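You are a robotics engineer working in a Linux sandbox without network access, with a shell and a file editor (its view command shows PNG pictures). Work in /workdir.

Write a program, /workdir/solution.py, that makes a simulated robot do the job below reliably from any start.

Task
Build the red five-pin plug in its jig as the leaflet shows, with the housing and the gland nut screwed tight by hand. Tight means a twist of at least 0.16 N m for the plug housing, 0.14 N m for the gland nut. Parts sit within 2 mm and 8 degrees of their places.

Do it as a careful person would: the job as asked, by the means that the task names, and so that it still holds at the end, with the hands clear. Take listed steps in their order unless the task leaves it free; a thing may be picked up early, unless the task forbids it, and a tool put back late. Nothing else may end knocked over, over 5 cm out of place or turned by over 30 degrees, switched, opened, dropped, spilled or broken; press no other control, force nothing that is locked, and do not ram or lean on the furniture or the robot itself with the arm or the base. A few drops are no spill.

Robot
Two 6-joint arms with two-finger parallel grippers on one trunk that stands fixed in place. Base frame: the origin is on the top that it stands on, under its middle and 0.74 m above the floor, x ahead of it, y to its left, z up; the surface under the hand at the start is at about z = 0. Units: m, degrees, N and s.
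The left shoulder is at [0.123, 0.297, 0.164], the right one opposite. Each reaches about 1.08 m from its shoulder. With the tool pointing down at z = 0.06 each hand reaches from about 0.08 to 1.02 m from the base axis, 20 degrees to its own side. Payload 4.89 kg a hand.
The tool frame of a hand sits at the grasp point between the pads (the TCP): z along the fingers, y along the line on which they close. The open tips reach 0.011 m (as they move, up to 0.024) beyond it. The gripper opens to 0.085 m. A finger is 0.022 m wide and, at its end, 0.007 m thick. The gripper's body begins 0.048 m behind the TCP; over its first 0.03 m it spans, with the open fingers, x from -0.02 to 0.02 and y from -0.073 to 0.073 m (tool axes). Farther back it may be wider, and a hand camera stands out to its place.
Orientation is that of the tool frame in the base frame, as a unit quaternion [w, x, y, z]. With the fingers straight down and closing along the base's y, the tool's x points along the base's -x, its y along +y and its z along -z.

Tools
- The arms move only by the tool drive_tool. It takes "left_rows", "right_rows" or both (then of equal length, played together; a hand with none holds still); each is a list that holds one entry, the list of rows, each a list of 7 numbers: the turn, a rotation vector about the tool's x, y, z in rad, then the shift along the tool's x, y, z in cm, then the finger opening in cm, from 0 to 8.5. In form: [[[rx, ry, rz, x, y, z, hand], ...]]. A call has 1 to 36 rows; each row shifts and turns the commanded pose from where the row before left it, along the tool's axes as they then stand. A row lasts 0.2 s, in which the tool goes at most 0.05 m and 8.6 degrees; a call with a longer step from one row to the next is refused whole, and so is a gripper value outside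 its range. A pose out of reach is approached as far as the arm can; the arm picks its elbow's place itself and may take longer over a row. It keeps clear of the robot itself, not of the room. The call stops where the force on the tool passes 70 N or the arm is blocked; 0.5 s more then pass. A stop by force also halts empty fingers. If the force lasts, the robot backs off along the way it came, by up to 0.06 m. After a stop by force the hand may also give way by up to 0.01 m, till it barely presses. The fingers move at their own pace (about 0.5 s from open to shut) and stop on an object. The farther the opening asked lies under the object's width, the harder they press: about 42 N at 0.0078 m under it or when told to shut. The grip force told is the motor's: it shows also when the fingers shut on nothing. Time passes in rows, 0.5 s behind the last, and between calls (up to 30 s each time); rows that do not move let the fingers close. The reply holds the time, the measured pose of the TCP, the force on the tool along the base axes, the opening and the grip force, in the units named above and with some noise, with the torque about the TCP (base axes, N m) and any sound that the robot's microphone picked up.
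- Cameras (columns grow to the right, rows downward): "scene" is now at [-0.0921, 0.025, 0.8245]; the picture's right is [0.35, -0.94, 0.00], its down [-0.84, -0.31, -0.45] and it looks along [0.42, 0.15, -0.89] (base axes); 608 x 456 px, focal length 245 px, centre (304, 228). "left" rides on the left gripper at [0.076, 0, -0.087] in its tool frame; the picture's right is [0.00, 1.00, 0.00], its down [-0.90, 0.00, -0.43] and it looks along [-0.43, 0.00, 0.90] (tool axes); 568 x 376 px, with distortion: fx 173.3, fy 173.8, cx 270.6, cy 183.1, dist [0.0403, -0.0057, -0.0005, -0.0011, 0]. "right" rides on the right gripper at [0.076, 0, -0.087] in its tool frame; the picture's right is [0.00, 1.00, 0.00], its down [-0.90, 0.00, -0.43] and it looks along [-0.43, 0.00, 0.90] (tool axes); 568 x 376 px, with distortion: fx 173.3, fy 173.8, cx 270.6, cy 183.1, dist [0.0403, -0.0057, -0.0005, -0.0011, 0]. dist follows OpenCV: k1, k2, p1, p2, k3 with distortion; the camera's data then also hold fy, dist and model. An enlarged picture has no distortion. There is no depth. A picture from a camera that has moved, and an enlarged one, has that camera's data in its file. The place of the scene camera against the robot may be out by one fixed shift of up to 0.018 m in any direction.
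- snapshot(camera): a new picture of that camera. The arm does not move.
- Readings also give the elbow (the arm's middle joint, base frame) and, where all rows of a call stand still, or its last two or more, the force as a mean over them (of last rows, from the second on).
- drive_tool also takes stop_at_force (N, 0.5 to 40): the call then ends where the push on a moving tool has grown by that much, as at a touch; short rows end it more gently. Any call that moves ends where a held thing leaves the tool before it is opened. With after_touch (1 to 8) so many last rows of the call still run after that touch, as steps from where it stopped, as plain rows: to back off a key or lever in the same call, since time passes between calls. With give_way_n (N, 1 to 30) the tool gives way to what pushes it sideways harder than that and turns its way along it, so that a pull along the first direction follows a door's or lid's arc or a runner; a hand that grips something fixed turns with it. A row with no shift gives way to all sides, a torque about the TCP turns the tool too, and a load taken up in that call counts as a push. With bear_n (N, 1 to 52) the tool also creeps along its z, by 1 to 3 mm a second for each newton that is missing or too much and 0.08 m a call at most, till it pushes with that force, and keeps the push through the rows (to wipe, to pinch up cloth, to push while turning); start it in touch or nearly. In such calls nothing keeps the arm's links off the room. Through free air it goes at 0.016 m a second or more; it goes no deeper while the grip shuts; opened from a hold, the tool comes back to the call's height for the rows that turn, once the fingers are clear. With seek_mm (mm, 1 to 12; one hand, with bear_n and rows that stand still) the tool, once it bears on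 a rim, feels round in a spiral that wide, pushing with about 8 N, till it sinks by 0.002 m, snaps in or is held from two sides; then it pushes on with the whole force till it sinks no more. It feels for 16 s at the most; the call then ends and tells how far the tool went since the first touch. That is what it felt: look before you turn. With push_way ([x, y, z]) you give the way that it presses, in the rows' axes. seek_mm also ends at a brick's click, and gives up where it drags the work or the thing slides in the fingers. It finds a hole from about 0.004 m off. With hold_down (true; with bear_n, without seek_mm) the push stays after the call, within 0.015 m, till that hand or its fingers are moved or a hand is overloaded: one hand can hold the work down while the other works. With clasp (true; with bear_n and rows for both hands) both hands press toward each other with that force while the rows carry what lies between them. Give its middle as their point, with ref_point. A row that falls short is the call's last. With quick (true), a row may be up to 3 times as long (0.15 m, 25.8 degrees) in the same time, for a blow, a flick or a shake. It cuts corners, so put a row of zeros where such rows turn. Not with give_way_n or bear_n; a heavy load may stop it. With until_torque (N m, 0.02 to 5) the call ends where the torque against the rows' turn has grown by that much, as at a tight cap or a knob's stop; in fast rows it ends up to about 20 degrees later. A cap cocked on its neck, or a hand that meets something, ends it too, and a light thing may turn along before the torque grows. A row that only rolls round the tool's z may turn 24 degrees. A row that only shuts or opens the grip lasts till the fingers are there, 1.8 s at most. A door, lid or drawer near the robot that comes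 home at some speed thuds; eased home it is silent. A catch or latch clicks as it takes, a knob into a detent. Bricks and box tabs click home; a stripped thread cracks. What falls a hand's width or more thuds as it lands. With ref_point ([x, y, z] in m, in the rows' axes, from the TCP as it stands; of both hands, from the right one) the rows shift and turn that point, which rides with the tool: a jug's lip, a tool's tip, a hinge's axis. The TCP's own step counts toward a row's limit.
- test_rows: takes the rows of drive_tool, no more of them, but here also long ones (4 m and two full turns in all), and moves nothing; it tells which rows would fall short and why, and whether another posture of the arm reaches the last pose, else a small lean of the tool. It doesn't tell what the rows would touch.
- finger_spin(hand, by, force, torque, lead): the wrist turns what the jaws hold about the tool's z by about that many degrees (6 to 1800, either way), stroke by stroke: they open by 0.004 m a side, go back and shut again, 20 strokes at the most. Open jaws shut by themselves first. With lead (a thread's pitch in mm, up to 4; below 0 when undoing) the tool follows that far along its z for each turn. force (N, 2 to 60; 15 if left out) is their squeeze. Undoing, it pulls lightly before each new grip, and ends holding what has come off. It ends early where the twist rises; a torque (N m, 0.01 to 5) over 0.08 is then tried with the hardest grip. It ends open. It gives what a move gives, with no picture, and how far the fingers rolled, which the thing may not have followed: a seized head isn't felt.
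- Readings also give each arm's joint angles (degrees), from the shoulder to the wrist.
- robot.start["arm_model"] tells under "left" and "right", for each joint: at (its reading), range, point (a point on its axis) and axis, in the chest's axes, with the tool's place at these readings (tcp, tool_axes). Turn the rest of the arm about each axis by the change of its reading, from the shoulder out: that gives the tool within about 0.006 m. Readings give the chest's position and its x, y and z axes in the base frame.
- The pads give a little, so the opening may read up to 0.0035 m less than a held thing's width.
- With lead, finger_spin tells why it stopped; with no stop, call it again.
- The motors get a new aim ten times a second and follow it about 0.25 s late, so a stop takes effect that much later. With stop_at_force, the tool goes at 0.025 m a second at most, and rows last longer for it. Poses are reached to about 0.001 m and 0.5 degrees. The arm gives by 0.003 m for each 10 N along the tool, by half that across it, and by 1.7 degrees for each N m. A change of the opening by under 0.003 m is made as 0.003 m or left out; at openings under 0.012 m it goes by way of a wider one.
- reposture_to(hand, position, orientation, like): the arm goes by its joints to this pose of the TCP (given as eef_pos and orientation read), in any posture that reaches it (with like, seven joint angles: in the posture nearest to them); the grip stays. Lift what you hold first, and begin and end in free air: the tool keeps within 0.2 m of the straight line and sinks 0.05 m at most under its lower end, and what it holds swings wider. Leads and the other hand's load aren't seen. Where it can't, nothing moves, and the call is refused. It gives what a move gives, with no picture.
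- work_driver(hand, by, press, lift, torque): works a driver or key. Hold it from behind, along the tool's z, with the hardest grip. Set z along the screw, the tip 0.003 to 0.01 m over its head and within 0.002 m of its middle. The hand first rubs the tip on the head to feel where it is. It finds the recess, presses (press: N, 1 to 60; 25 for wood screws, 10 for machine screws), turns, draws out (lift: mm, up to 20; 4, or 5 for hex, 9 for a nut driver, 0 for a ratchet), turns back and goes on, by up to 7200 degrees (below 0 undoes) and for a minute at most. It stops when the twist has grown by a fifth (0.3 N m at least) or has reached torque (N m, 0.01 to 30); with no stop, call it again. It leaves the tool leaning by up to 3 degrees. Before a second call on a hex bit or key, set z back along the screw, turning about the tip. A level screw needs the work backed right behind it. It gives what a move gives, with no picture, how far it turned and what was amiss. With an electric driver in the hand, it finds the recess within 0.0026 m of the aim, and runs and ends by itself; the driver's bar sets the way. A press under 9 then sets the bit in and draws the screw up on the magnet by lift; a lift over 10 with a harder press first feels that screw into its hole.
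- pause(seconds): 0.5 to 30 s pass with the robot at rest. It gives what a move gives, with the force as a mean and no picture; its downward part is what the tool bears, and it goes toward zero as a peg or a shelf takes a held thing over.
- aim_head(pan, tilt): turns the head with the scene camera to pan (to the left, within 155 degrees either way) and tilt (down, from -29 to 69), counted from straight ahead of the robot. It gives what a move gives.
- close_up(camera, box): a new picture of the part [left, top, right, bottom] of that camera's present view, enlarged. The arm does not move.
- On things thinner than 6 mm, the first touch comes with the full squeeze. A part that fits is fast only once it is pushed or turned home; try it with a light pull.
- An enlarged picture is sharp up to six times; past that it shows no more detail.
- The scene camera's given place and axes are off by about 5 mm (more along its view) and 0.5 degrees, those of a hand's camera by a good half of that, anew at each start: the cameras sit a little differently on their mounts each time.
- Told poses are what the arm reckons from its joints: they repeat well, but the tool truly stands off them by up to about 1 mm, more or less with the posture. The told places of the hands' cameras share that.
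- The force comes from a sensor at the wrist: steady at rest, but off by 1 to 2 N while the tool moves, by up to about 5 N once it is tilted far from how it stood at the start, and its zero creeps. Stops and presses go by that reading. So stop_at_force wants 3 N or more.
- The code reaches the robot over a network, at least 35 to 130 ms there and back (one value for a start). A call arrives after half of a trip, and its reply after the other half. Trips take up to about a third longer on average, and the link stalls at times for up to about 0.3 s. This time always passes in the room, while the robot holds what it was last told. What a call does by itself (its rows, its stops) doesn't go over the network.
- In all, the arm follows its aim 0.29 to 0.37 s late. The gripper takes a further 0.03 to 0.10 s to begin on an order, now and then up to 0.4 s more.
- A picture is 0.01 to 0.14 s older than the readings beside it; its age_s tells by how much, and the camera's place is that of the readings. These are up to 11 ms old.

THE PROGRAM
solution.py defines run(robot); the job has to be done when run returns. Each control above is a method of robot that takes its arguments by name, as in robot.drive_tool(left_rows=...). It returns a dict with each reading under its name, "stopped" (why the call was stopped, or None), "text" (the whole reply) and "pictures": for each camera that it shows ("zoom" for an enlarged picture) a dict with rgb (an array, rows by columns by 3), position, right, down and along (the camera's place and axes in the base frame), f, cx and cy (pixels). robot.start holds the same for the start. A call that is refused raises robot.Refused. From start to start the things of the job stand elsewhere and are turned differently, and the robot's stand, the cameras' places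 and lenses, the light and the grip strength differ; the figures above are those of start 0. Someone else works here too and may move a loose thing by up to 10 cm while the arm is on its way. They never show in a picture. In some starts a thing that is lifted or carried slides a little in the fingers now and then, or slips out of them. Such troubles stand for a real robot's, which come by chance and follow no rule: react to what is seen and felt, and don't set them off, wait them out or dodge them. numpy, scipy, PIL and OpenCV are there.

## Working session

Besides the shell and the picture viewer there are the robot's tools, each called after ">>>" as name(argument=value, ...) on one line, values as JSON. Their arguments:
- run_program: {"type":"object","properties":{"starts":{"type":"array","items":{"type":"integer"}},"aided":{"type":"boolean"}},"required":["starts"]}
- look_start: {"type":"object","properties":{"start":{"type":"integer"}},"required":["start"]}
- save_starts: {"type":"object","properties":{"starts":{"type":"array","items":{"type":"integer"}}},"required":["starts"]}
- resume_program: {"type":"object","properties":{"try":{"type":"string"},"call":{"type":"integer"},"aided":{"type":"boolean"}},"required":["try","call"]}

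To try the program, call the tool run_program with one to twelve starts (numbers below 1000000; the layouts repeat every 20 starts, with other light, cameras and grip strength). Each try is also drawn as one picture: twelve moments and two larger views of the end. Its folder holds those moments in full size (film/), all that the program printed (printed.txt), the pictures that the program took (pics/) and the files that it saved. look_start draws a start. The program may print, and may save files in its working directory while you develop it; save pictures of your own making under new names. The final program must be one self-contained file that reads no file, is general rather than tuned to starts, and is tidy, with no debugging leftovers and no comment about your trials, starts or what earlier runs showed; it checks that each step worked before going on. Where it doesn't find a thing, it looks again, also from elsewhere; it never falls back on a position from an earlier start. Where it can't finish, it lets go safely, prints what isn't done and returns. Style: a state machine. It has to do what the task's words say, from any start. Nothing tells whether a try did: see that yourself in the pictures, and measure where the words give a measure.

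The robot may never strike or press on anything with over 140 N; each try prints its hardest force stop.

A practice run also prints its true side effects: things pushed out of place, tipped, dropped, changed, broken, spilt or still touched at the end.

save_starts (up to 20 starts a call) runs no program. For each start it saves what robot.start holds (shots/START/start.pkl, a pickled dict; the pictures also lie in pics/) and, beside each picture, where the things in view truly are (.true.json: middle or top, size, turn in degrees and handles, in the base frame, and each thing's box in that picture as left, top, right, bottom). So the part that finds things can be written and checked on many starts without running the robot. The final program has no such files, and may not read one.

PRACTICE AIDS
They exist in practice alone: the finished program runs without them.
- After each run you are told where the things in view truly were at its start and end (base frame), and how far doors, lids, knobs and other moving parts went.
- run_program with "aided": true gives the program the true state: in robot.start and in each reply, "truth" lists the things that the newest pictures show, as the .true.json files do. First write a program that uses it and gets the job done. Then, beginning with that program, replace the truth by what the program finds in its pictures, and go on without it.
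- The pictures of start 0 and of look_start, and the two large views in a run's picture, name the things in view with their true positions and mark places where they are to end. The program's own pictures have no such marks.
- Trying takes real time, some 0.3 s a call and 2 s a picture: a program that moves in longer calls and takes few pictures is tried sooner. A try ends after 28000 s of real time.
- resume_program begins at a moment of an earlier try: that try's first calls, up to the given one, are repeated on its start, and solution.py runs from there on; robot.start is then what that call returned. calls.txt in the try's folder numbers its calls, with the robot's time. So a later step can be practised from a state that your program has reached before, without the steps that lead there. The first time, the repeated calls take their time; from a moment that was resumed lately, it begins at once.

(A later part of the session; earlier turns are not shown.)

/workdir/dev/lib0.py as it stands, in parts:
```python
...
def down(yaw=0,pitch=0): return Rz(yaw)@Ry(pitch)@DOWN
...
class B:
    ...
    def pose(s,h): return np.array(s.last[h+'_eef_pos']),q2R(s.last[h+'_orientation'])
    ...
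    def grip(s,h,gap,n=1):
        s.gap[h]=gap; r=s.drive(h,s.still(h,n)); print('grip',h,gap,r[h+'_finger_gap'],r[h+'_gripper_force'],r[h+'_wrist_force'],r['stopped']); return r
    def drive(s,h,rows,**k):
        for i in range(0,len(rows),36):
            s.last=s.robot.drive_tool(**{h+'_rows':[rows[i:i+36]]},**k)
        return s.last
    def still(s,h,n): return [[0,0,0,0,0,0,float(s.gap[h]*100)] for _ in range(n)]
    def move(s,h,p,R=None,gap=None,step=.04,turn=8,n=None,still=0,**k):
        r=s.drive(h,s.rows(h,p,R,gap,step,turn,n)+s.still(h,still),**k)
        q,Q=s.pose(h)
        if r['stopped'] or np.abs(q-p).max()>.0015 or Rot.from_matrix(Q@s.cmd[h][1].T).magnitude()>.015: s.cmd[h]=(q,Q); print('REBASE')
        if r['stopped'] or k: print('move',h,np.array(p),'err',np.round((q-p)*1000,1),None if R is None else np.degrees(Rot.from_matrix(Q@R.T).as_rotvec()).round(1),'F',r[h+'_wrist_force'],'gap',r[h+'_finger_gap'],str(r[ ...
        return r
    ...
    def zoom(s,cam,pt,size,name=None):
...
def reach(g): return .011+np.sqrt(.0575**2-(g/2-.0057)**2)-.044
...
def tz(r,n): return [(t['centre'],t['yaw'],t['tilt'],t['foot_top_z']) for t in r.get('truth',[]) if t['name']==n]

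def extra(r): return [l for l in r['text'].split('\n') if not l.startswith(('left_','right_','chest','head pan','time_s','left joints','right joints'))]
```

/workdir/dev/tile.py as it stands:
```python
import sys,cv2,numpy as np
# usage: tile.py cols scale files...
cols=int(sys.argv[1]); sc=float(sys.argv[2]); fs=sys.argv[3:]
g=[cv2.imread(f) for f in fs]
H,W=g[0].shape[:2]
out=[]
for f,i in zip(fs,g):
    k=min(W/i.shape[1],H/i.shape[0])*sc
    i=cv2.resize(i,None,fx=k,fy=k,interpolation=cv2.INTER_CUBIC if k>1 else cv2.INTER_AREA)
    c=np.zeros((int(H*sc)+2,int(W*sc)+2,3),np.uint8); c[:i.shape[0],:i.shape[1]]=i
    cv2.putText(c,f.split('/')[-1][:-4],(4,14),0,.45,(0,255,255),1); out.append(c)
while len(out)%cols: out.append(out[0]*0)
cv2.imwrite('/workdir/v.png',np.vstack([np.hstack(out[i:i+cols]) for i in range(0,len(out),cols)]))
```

```bash
cd /workdir/runs/010*; pwd; head -22 printed.txt | cut -c1-250; tail -2 calls.txt; python3 ../../dev/tile.py 4 .8 p0.png p1.png p5.png r0.png r1.png h0.png h1.png
```

```text
/workdir/runs/010_start2
grip right 0 0.0108 28.2 [0.1, 0.8, 1.6] None
REBASE
move right [0.287  0.0002 0.0875] err [-0.3  0.4 12.8] [0. 0. 0.] F [0.5, 0.6, 1.3] gap 0.0108 stopped in row 20 (right hand): the forc []
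head top at 0.08380426102744655 ["stopped in row 20 (right hand): the force on the tool changed by as much as was asked; the commanded pose now lies on the row's line, as far along as the tool got"]
grip right 0.02 0.02 0.1 [0.4, 0.6, 0.5] None
[]
thick earth pin [([0.287, 0.0, 0.05], -78.0, 0, [0.016, 0.083])]
grip right 0 0.0084 28.0 [0.7, 0.6, 2.1] None
move right [ 0.2961 -0.0124  0.108 ] err [ 0.2  0.  -0.1] [0. 0. 0.] F [0.5, -0.1, -0.2] gap 0.0084 None []
head top at 0.09140426102744655 []
grip right 0.02 0.0205 0.1 [0.6, -0.2, 0.0] None
[]
thin pin [([0.296, -0.013, 0.05], -69.0, 0, [0.016, 0.083]), ([0.196, -0.115, 0.038], -78.0, 0, [0.004, 0.071]), ([0.208, -0.174, 0.038], -78.0, 0, [0.004, 0.071]), ([0.215, -0.203, 0.038], -78.0, 0, [0.004, 0.071])]
grip right 0 0.0084 28.3 [0.1, -0.2, 0.3] None
move right [ 0.3109 -0.0076  0.108 ] err [ 0.1 -0.  -0.5] [0. 0. 0.] F [0.8, 0.0, 0.1] gap 0.0084 None []
head top at 0.09100426102744655 []
grip right 0.02 0.0205 0.0 [1.0, -0.1, 0.2] None
[]
thin pin [([0.296, -0.013, 0.05], -69.0, 0, [0.016, 0.083]), ([0.311, -0.008, 0.05], -76.0, 0, [0.016, 0.083]), ([0.208, -0.174, 0.038], -78.0, 0, [0.004, 0.071]), ([0.215, -0.203, 0.038], -78.0, 0, [0.004, 0.071])]
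grip right 0 0.0084 28.1 [0.6, 0.4, 0.5] None
move right [0.3109 0.008  0.108 ] err [-0.   0.1  0.1] [0. 0. 0.] F [1.1, -0.3, 0.8] gap 0.0084 None []
head top at 0.09160426102744655 []
114 164.2 s snapshot
115 164.3 s close_up
```

View /workdir/v.png

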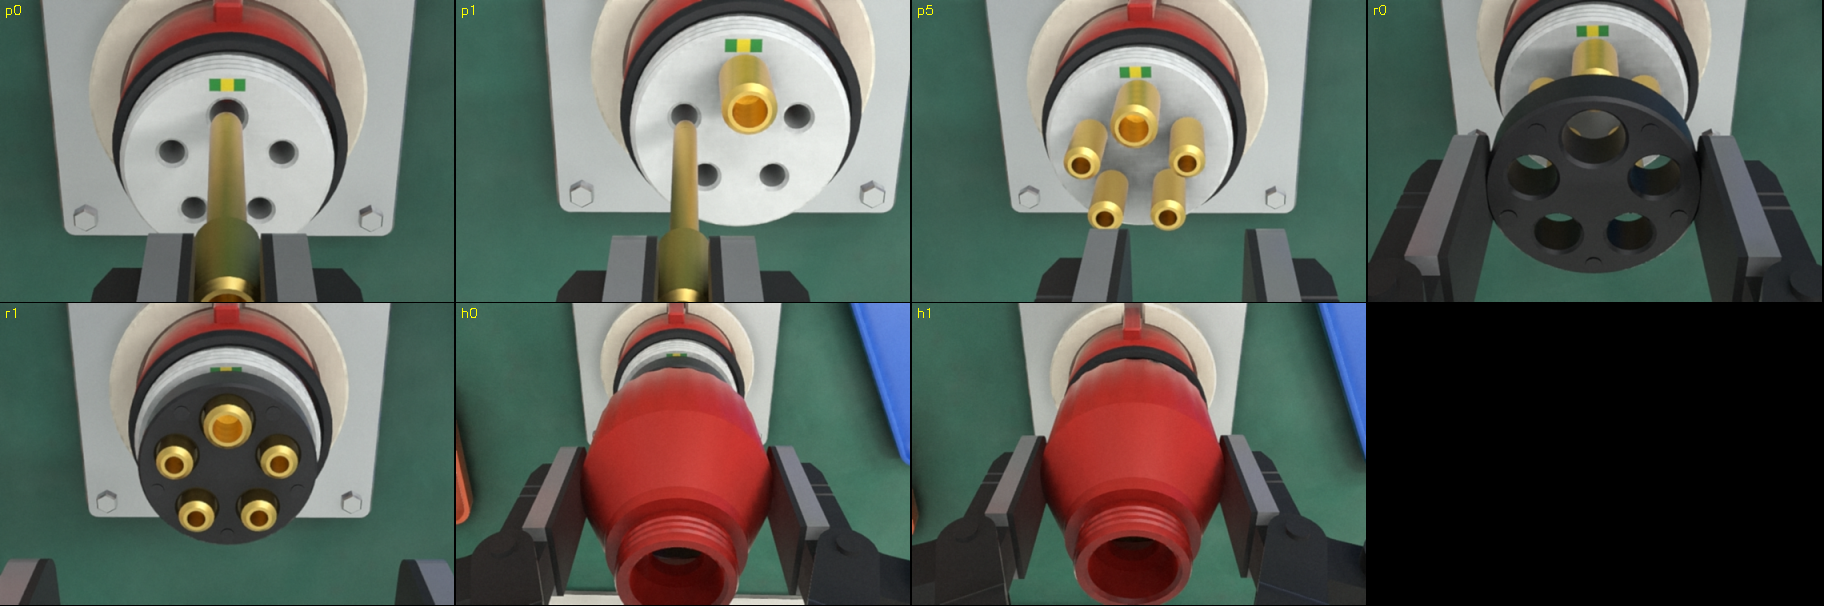

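```bash
cd /workdir/dev; cat > e9.py <<'E'
def run(robot):
    b=B(robot)
    J=np.array([.3002,0.0002]); h='left'
    def see(name): print(name,tz(robot.snapshot(camera=h),name))
    b.grip(h,.068); see('plug housing')
    p=b.pose(h)[0]; b.move(h,[*J,p[2]],down(0),still=1)
    for i in range(6):
        r=robot.finger_spin(hand=h,by=270,force=15,torque=.22,lead=3); b.last=r
        print(r['time_s'],b.pose(h)[0],r['left_orientation'],r['left_finger_gap'],r['left_torque'],r['left_wrist_force'],r['stopped'],extra(r),[k for k in r if not k.startswith(('left','right'))]); see('plug housing')
        if 'twist' in r['text']: break
    b.zoom(h,[*J,.08],.1,'h2'); see('gasket')
E
cat lib0.py e9.py > ../solution.py
```

```text
(no output)
```

>>> resume_program(try="010_start2", call=115, aided=true)

```text
start 2: the program ran to its end; ended at 229 s after 11 calls; force stops 0; side effects: none; picture: runs/011_start2/film.png
truly, at the start (base frame, m): plug shroud middle [0.292, 0.161, 0.031], turned -63.0 degrees; pin retainer middle [0.358, -0.177, 0.01], turned -92.0 degrees; gasket middle [0.218, 0.124, 0.007], turned -63.0 degrees; cable seal middle [0.355, -0.242, 0.013], turned -92.0 degrees; clamp ring middle [0.354, -0.294, 0.01], turned -92.0 degrees; thick earth pin middle [0.202, -0.145, 0.038], turned -78.0 degrees; plug housing middle [0.253, 0.236, 0.036], turned -63.0 degrees; gland nut middle [0.178, 0.202, 0.017], turned -63.0 degrees; five-pin plug leaflet middle [0.579, -0.029, 0.133], turned -92.0 degrees; tower leaflet middle [0.614, -0.78, 0.133], turned -90.0 degrees
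truly, at the end (base frame, m): plug shroud middle [0.298, 0.0, 0.039], turned -89.0 degrees; gasket middle [0.3, 0.001, 0.052], turned -65.0 degrees; cable seal middle [0.355, -0.242, 0.013], turned -92.0 degrees; clamp ring middle [0.354, -0.294, 0.01], turned -92.0 degrees; thick earth pin middle [0.202, -0.145, 0.038], turned -79.0 degrees; plug housing middle [0.3, 0.0, 0.087], turned -61.0 degrees; gland nut middle [0.178, 0.202, 0.017], turned -63.0 degrees; pin holder middle [0.202, -0.145, 0.014], turned -78.0 degrees; housing tray middle [0.236, 0.181, 0.007], turned -63.0 degrees; gland tray middle [0.356, -0.232, 0.007], turned -92.0 degrees; five-pin plug leaflet middle [0.579, -0.029, 0.133], turned -92.0 degrees; tower lid middle [0.275, -0.54, 0.007], turned -90.0 degrees; scorched tier middle [0.38, -0.54, 0.021], turned -90.0 degrees; charger tier middle [0.275, -0.64, 0.015], turned -90.0 degrees; socket tier middle [0.38, -0.64, 0.021], turned -90.0 degrees
grip left 0.068 0.0689 0.0 [-0.2, 0.7, 0.0] None
plug housing [([0.3, 0.0, 0.093], -63.0, 0, [0.061, 0.124])]
185.7 [0.2997 0.0002 0.1016] [-0.001, 0.705, 0.709, -0.002] 0.0708 [0.0, -0.08, 0.01] [-0.4, 0.1, -0.3] None ['fingers rolled: 270.0', 'strokes: 3'] ['stopped', 'text', 'time_s', 'chest position', 'chest axes', 'head pan, tilt', 'fingers rolled', 'strokes', 'truth', 'pictures']
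plug housing [([0.3, 0.0, 0.091], 28.0, 0, [0.059, 0.122])]
204.2 [ 0.3002 -0.0005  0.0997] [-0.002, 1.0, 0.002, 0.002] 0.0704 [-0.1, 0.05, 0.01] [0.4, 0.8, -0.3] None ['fingers rolled: 270.0', 'strokes: 3'] ['stopped', 'text', 'time_s', 'chest position', 'chest axes', 'head pan, tilt', 'fingers rolled', 'strokes', 'truth', 'pictures']
plug housing [([0.3, 0.0, 0.088], 118.0, 0, [0.057, 0.12])]
229.1 [ 0.3    -0.0005  0.0988] [-0.003, 0.893, 0.45, 0.0] 0.0708 [-0.09, -0.1, -0.02] [-0.7, 0.7, -0.4] the twist at the wrist rose to the torque asked for ['fingers rolled: 149.0', 'strokes: 3', 'stopped: the twist at the wrist rose to the torque asked for'] ['stopped', 'text', 'time_s', 'chest position', 'chest axes', 'head pan, tilt', 'fingers rolled', 'strokes', 'truth', 'pictures']
plug housing [([0.3, 0.0, 0.087], -61.0, 0, [0.055, 0.118])]
gasket [([0.3, 0.001, 0.052], -65.0, 0, [0.049, 0.055])]
```

```bash
cd /workdir/dev; tail -2 ../runs/011_start2/calls.txt; cat > e10.py <<'E'
def run(robot):
    b=B(robot)
    J=np.array([.3002,0.0002]); h='left'
    def see(name): return tz(robot.snapshot(camera=h),name)
    p=b.pose(h)[0]; print(b.last['left_joint angles'])
    b.move(h,[*J,p[2]],down(-60),still=1); b.move(h,[*J,p[2]],down(0),still=1)
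    print('zero',robot.pause(seconds=1)['left_torque'])
    b.grip(h,0)
    def turn(d):
        r=b.drive(h,[[0,0,np.radians(d),0,0,0,0]]+b.still(h,3)); R=b.pose(h)[1]
        print(d,'yaw %.1f'%np.degrees(np.arctan2(-R[1,0],-R[0,0])),r['left_torque'],r['left_finger_gap'],extra(r),end=' ')
    for i in range(10):
        turn(1.5); print(see('plug housing') if i%3==0 else '')
    for i in range(4):
        turn(5); print(see('plug housing'))
    for i in range(10):
        turn(-2 if i<5 else -8); print(see('plug housing') if i%3==0 else '')
E
cat lib0.py e10.py > ../solution.py
```

```text
125 229.3 s close_up
126 229.4 s snapshot
```

>>> resume_program(try="011_start2", call=126, aided=true)

```text
start 2: the program ran to its end; ended at 276 s after 40 calls; force stops 0; side effects: sp housing is still touched; picture: runs/012_start2/film.png
truly, at the start (base frame, m): plug shroud middle [0.292, 0.161, 0.031], turned -63.0 degrees; pin retainer middle [0.358, -0.177, 0.01], turned -92.0 degrees; gasket middle [0.218, 0.124, 0.007], turned -63.0 degrees; cable seal middle [0.355, -0.242, 0.013], turned -92.0 degrees; clamp ring middle [0.354, -0.294, 0.01], turned -92.0 degrees; thick earth pin middle [0.202, -0.145, 0.038], turned -78.0 degrees; plug housing middle [0.253, 0.236, 0.036], turned -63.0 degrees; gland nut middle [0.178, 0.202, 0.017], turned -63.0 degrees; five-pin plug leaflet middle [0.579, -0.029, 0.133], turned -92.0 degrees; tower leaflet middle [0.614, -0.78, 0.133], turned -90.0 degrees
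truly, at the end (base frame, m): plug shroud middle [0.297, 0.0, 0.039], turned -89.0 degrees; gasket middle [0.3, 0.001, 0.052], turned -65.0 degrees; cable seal middle [0.355, -0.242, 0.013], turned -92.0 degrees; clamp ring middle [0.354, -0.294, 0.01], turned -92.0 degrees; thick earth pin middle [0.202, -0.145, 0.038], turned -79.0 degrees; plug housing middle [0.3, 0.0, 0.087], turned -17.0 degrees; gland nut middle [0.178, 0.202, 0.017], turned -63.0 degrees; pin holder middle [0.202, -0.145, 0.014], turned -78.0 degrees; housing tray middle [0.236, 0.181, 0.007], turned -63.0 degrees; gland tray middle [0.356, -0.232, 0.007], turned -92.0 degrees; five-pin plug leaflet middle [0.579, -0.029, 0.133], turned -92.0 degrees; tower lid middle [0.275, -0.54, 0.007], turned -90.0 degrees; scorched tier middle [0.38, -0.54, 0.021], turned -90.0 degrees; charger tier middle [0.275, -0.64, 0.015], turned -90.0 degrees; socket tier middle [0.38, -0.64, 0.021], turned -90.0 degrees
[44.3, 8.1, 0.0, 120.4, 128.1, 90.1, -82.2]
zero [-0.09, -0.06, -0.01]
grip left 0 0.0563 28.1 [-0.2, 1.0, -0.3] None
1.5 yaw -1.5 [-0.11, -0.06, 0.02] 0.0563 [] [([0.3, 0.0, 0.087], -63.0, 0, [0.055, 0.119])]
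1.5 yaw -2.9 [-0.19, -0.04, 0.04] 0.0563 [] 
1.5 yaw -3.7 [-0.13, -0.04, 0.45] 0.0563 [] 
1.5 yaw -5.3 [-0.16, 0.03, 0.35] 0.0563 [] [([0.3, 0.0, 0.087], -66.0, 0, [0.055, 0.118])]
1.5 yaw -7.0 [-0.11, 0.08, 0.34] 0.0561 [] 
1.5 yaw -8.1 [-0.09, 0.04, 0.5] 0.0561 [] 
1.5 yaw -9.6 [-0.12, 0.04, 0.64] 0.0561 [] [([0.3, 0.0, 0.087], -66.0, 0, [0.055, 0.118])]
1.5 yaw -10.8 [-0.14, -0.06, 0.76] 0.0561 [] 
1.5 yaw -12.3 [-0.11, -0.1, 0.69] 0.0561 [] 
1.5 yaw -13.9 [-0.12, -0.06, 0.81] 0.0563 [] [([0.3, 0.0, 0.087], -66.0, 0, [0.055, 0.118])]
5 yaw -18.9 [-0.19, -0.01, 0.63] 0.0568 [] [([0.3, 0.0, 0.087], -66.0, 0, [0.055, 0.118])]
5 yaw -24.2 [-0.12, -0.02, 0.46] 0.0568 [] [([0.3, 0.0, 0.087], -66.0, 0, [0.055, 0.118])]
5 yaw -29.7 [-0.13, 0.0, 0.35] 0.0561 [] [([0.3, 0.0, 0.087], -66.0, 0, [0.055, 0.118])]
5 yaw -33.8 [-0.11, -0.03, 0.66] 0.0561 [] [([0.3, 0.0, 0.087], -66.0, 0, [0.055, 0.119])]
-2 yaw -33.0 [-0.13, 0.02, 0.04] 0.0561 [] [([0.3, 0.0, 0.087], -65.0, 0, [0.055, 0.118])]
-2 yaw -31.0 [-0.1, 0.02, 0.0] 0.0561 [] 
-2 yaw -29.5 [-0.07, 0.05, -0.27] 0.0561 [] 
-2 yaw -27.7 [-0.1, -0.05, -0.31] 0.0561 [] [([0.3, 0.0, 0.087], -59.0, 0, [0.055, 0.119])]
-2 yaw -25.7 [-0.05, -0.03, -0.28] 0.0561 [] 
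-8 yaw -17.6 [-0.11, -0.02, -0.23] 0.0561 [] 
-8 yaw -9.4 [-0.14, -0.07, -0.11] 0.0561 [] [([0.3, 0.0, 0.087], -41.0, 0, [0.056, 0.119])]
-8 yaw -1.0 [-0.12, -0.02, -0.03] 0.0561 [] 
-8 yaw 6.9 [-0.07, 0.01, -0.01] 0.0561 [] 
-8 yaw 14.9 [-0.14, -0.03, -0.04] 0.0561 [] [([0.3, 0.0, 0.087], -17.0, 0, [0.056, 0.119])]
```

```bash
cd /workdir/dev; cat > e11.py <<'E'
def run(robot):
    b=B(robot)
    J=np.array([.3002,0.0002]); h='left'
    def see(name): print(name,tz(robot.snapshot(camera=h),name))
    p=b.pose(h)[0]
    b.move(h,[*J,.18],None); b.move(h,[*J,.18],down(-60)); b.move(h,[.3,.3,.2],down(0))
    h='right'
    for name,xy,zt,w,g,stop in (('cable seal',[.3553,-.242],.014,.0204,.017,.100),('clamp ring',[.354,-.294],.009,.0265,0,.112)):
        z=zt+reach(w)
        b.move(h,[*xy,.12],down(0),gap=w+.014); b.move(h,[*xy,z],down(0),step=.02,still=1); b.grip(h,g)
        b.move(h,[*xy,z+.15],down(0),step=.02); b.move(h,[*J,z+.15],down(0),step=.02); b.move(h,[*J,z+(.12 if zt>.01 else .132)],down(0),still=2); b.zoom(h,[*J,.13],.05,name[:5]+'0')
        b.move(h,[*J,z+stop-.004],down(0),step=.002,stop_at_force=4); print('foot',b.pose(h)[0][2]-z+.004,extra(b.last)); see(name)
        b.grip(h,w+.014); b.move(h,[*J,.18],down(0)); see(name); b.zoom(h,[*J,.125],.05,name[:5]+'1')
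    b.move(h,[.3,-.3,.2],down(0))
    h='left'; xy=[.178,.202]; z=.012+reach(.0365)
    b.move(h,[*xy,.12],down(0),gap=.052); b.move(h,[*xy,z],down(0),step=.02,still=1); b.grip(h,0)
    b.move(h,[*xy,z+.15],down(0),step=.02); b.move(h,[*J,z+.15],down(0),step=.02); b.move(h,[*J,z+.135],down(0),still=2); b.zoom(h,[*J,.14],.06,'nut0')
    b.move(h,[*J,z+.1],down(0),step=.002,stop_at_force=4); print('foot',b.pose(h)[0][2]-z+.004,extra(b.last)); see('gland nut')
    b.grip(h,.046); see('gland nut'); b.zoom(h,[*J,.13],.06,'nut1')
    p=b.pose(h)[0]; b.move(h,[*J,p[2]],down(0),still=1)
    for i in range(6):
        r=robot.finger_spin(hand=h,by=360,force=15,torque=.22,lead=2); b.last=r
        print(r['time_s'],b.pose(h)[0],r['left_orientation'],r['left_finger_gap'],r['left_torque'],r['left_wrist_force'],r['stopped'],extra(r)); see('gland nut')
        if 'twist' in r['text']: break
    b.zoom(h,[*J,.13],.06,'nut2'); print(robot.snapshot(camera='scene')['truth'])
E
cat lib0.py e11.py > ../solution.py
```

```text
(no output)
```

>>> resume_program(try="011_start2", call=126, aided=true)

```text
start 2: the program ran to its end; ended at 379 s after 51 calls; force stops 0; side effects: none; picture: runs/013_start2/film.png
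truly, at the start (base frame, m): plug shroud middle [0.292, 0.161, 0.031], turned -63.0 degrees; pin retainer middle [0.358, -0.177, 0.01], turned -92.0 degrees; gasket middle [0.218, 0.124, 0.007], turned -63.0 degrees; cable seal middle [0.355, -0.242, 0.013], turned -92.0 degrees; clamp ring middle [0.354, -0.294, 0.01], turned -92.0 degrees; thick earth pin middle [0.202, -0.145, 0.038], turned -78.0 degrees; plug housing middle [0.253, 0.236, 0.036], turned -63.0 degrees; gland nut middle [0.178, 0.202, 0.017], turned -63.0 degrees; five-pin plug leaflet middle [0.579, -0.029, 0.133], turned -92.0 degrees; tower leaflet middle [0.614, -0.78, 0.133], turned -90.0 degrees
truly, at the end (base frame, m): plug shroud middle [0.298, 0.0, 0.039], turned -90.0 degrees; gasket middle [0.3, 0.0, 0.052], turned -66.0 degrees; cable seal middle [0.3, 0.0, 0.118], turned -96.0 degrees; clamp ring middle [0.299, 0.0, 0.124], turned -95.0 degrees; thick earth pin middle [0.202, -0.145, 0.038], turned -79.0 degrees; plug housing middle [0.3, 0.0, 0.087], turned -63.0 degrees; gland nut middle [0.3, 0.0, 0.123], turned -64.0 degrees; gland tray middle [0.356, -0.232, 0.007], turned -92.0 degrees; pin holder middle [0.202, -0.145, 0.014], turned -78.0 degrees; housing tray middle [0.236, 0.181, 0.007], turned -63.0 degrees; five-pin plug leaflet middle [0.579, -0.029, 0.133], turned -92.0 degrees; tower lid middle [0.275, -0.54, 0.007], turned -90.0 degrees; scorched tier middle [0.38, -0.54, 0.021], turned -90.0 degrees; charger tier middle [0.275, -0.64, 0.015], turned -90.0 degrees; socket tier middle [0.38, -0.64, 0.021], turned -90.0 degrees
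land nut [([0.3, 0.0, 0.125], -63.0, 0, [0.112, 0.137])]
378.8 [ 0.3001 -0.0002  0.1421] [-0.002, 0.872, 0.489, 0.002] 0.0548 [-0.04, -0.06, 0.01] [-0.3, 0.4, -1.0] the twist at the wrist rose to the torque asked for ['fingers rolled: 307.0', 'strokes: 4', 'stopped: the twist at the wrist rose to the torque asked for']
gland nut [([0.3, 0.0, 0.123], -64.0, 0, [0.11, 0.135])]
[{'name': 'plug shroud', 'centre': [0.298, 0.0, 0.039], 'size': [0.056, 0.06, 0.053], 'yaw': -90.0, 'tilt': 0, 'foot_top_z': [0.012, 0.065]}, {'name': 'gasket', 'centre': [0.3, 0.0, 0.052], 'size': [0.057, 0.057, 0.006], 'yaw': -66.0, 'tilt': 0, 'foot_top_z': [0.049, 0.055]}, {'name': 'cable seal', 'centre': [0.3, 0.0, 0.118], 'size': [0.021, 0.021, 0.018], 'yaw': -96.0, 'tilt': 0, 'foot_top_z': [0.109, 0.127]}, {'name': 'clamp ring', 'centre': [0.299, 0.0, 0.124], 'size': [0.027, 0.027, 0.012], 'yaw': -95.0, 'tilt': 0, 'foot_top_z': [0.118, 0.13]}, {'name': 'thick earth pin', 'centre': [0.202, -0.145, 0.038], 'size': [0.011, 0.011, 0.067], 'yaw': -79.0, 'tilt': 0, 'foot_top_z': [0.004, 0.071]}, {'name': 'plug housing', 'centre': [0.3, 0.0, 0.087], 'size': [0.057, 0.057, 0.063], 'yaw': -63.0, 'tilt': 0, 'foot_top_z': [0.055, 0.118]}, {'name': 'gland nut', 'centre': [0.3, 0.0, 0.123], 'size': [0.037, 0.037, 0.025], 'yaw': -64.0, 'tilt': 0, 'foot_top_z': [0.11, 0.135]}, {'name': 'gland tray', 'centre': [0.356, -0.232, 0.007], 'size': [0.21, 0.1, 0.014], 'yaw': -92.0, 'tilt': 0, 'foot_top_z': [0.0, 0.014]}, {'name': 'pin holder', 'centre': [0.202, -0.145, 0.014], 'size': [0.164, 0.052, 0.028], 'yaw': -78.0, 'tilt': 0, 'foot_top_z': [0.0, 0.028]}, {'name': 'housing tray', 'centre': [0.236, 0.181, 0.007], 'size': [0.2, 0.2, 0.014], 'yaw': -63.0, 'tilt': 0, 'foot_top_z': [0.0, 0.014]}, {'name': 'five-pin plug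 leaflet', 'centre': [0.579, -0.029, 0.133], 'size': [0.42, 0.193, 0.265], 'yaw': -92.0, 'tilt': 0, 'foot_top_z': [0.0, 0.265]}, {'name': 'tower lid', 'centre': [0.275, -0.54, 0.007], 'size': [0.054, 0.054, 0.013], 'yaw': -90.0, 'tilt': 0, 'foot_top_z': [0.0, 0.013]}, {'name': 'scorched tier', 'centre': [0.38, -0.54, 0.021], 'size': [0.054, 0.054, 0.041], 'yaw': -90.0, 'tilt': 0, 'foot_top_z': [0.0, 0.041]}, {'name': 'charger tier', 'centre': [0.275, -0.64, 0.015], 'size': [0.054, 0.054, 0.029], 'yaw': -90.0, 'tilt': 0, 'foot_top_z': [0.0, 0.029]}, {'name': 'socket tier', 'centre': [0.38, -0.64, 0.021], 'size': [0.054, 0.054, 0.041], 'yaw': -90.0, 'tilt': 0, 'foot_top_z': [0.0, 0.041]}]
```

```bash
cd /workdir/runs/013*; pwd; head -28 printed.txt | cut -c1-330; tail -2 calls.txt; python3 ../../dev/tile.py 4 .8 cable0.png cable1.png clamp0.png clamp1.png nut0.png nut1.png nut2.png
```

```text
/workdir/runs/013_start2
grip right 0.017 0.0205 10.9 [1.1, 1.0, 1.0] None
REBASE
move right [0.3002 0.0002 0.1343] err [0.  0.4 8.6] [ 0.  -0.1  0. ] F [0.6, 0.4, 0.4] gap 0.0205 stopped in row 11 (right hand): the forc []
foot 0.10857635740813394 ["stopped in row 11 (right hand): the force on the tool changed by as much as was asked; the commanded pose now lies on the row's line, as far along as the tool got"]
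cable seal [([0.301, 0.0, 0.119], -92.0, 0, [0.11, 0.128])]
grip right 0.0344 0.0348 0.1 [0.6, 0.4, 0.3] None
cable seal [([0.301, 0.0, 0.118], -92.0, 0, [0.109, 0.127])]
grip right 0 0.0268 28.1 [1.1, 0.6, 0.2] None
REBASE
move right [0.3002 0.0002 0.141 ] err [ 0.2 -0.9  7.2] [0.  0.1 0. ] F [0.6, -0.5, 0.8] gap 0.0268 stopped in row 11 (right hand): the forc []
foot 0.11919782898871306 ["stopped in row 11 (right hand): the force on the tool changed by as much as was asked; the commanded pose now lies on the row's line, as far along as the tool got"]
clamp ring [([0.301, -0.001, 0.124], -92.0, 0, [0.118, 0.13])]
grip right 0.0405 0.0405 0.0 [0.8, -0.7, 0.2] None
clamp ring [([0.301, -0.001, 0.124], -92.0, 0, [0.118, 0.13])]
REBASE
grip left 0 0.0367 27.8 [0.2, 1.2, 0.3] None
REBASE
move left [0.3002 0.0002 0.1351] err [-0.3  0.1 12.4] [-0.3 -0.1  0. ] F [-1.0, 0.6, 0.9] gap 0.0367 stopped in row 14 (left hand): the force []
foot 0.11638629846463522 ["stopped in row 14 (left hand): the force on the tool changed by as much as was asked; the commanded pose now lies on the row's line, as far along as the tool got"]
gland nut [([0.301, 0.0, 0.129], -63.0, 0, [0.116, 0.141])]
grip left 0.046 0.046 0.1 [-0.4, 0.6, 0.4] None
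gland nut [([0.3, 0.0, 0.129], -63.0, 0, [0.116, 0.141])]
311.8 [ 0.3001 -0.0001  0.1456] [0.004, 1.0, 0.0, -0.002] 0.0548 [-0.17, 0.04, -0.01] [0.3, 1.2, 0.1] None ['fingers rolled: 360.0', 'strokes: 3']
gland nut [([0.3, 0.0, 0.127], -63.0, 0, [0.114, 0.139])]
341.5 [0.3004 0.0003 0.1437] [0.003, 1.0, 0.0, -0.002] 0.0548 [-0.11, 0.04, 0.02] [0.3, 0.7, -0.3] None ['fingers rolled: 360.0', 'strokes: 3']
gland nut [([0.3, 0.0, 0.125], -63.0, 0, [0.112, 0.137])]
378.8 [ 0.3001 -0.0002  0.1421] [-0.002, 0.872, 0.489, 0.002] 0.0548 [-0.04, -0.06, 0.01] [-0.3, 0.4, -1.0] the twist at the wrist rose to the torque asked for ['fingers rolled: 307.0', 'strokes: 4', 'stopped: the twist at the wrist rose to the torque asked for']
gland nut [([0.3, 0.0, 0.123], -64.0, 0, [0.11, 0.135])]
176 379.0 s close_up
177 379.1 s snapshot
```

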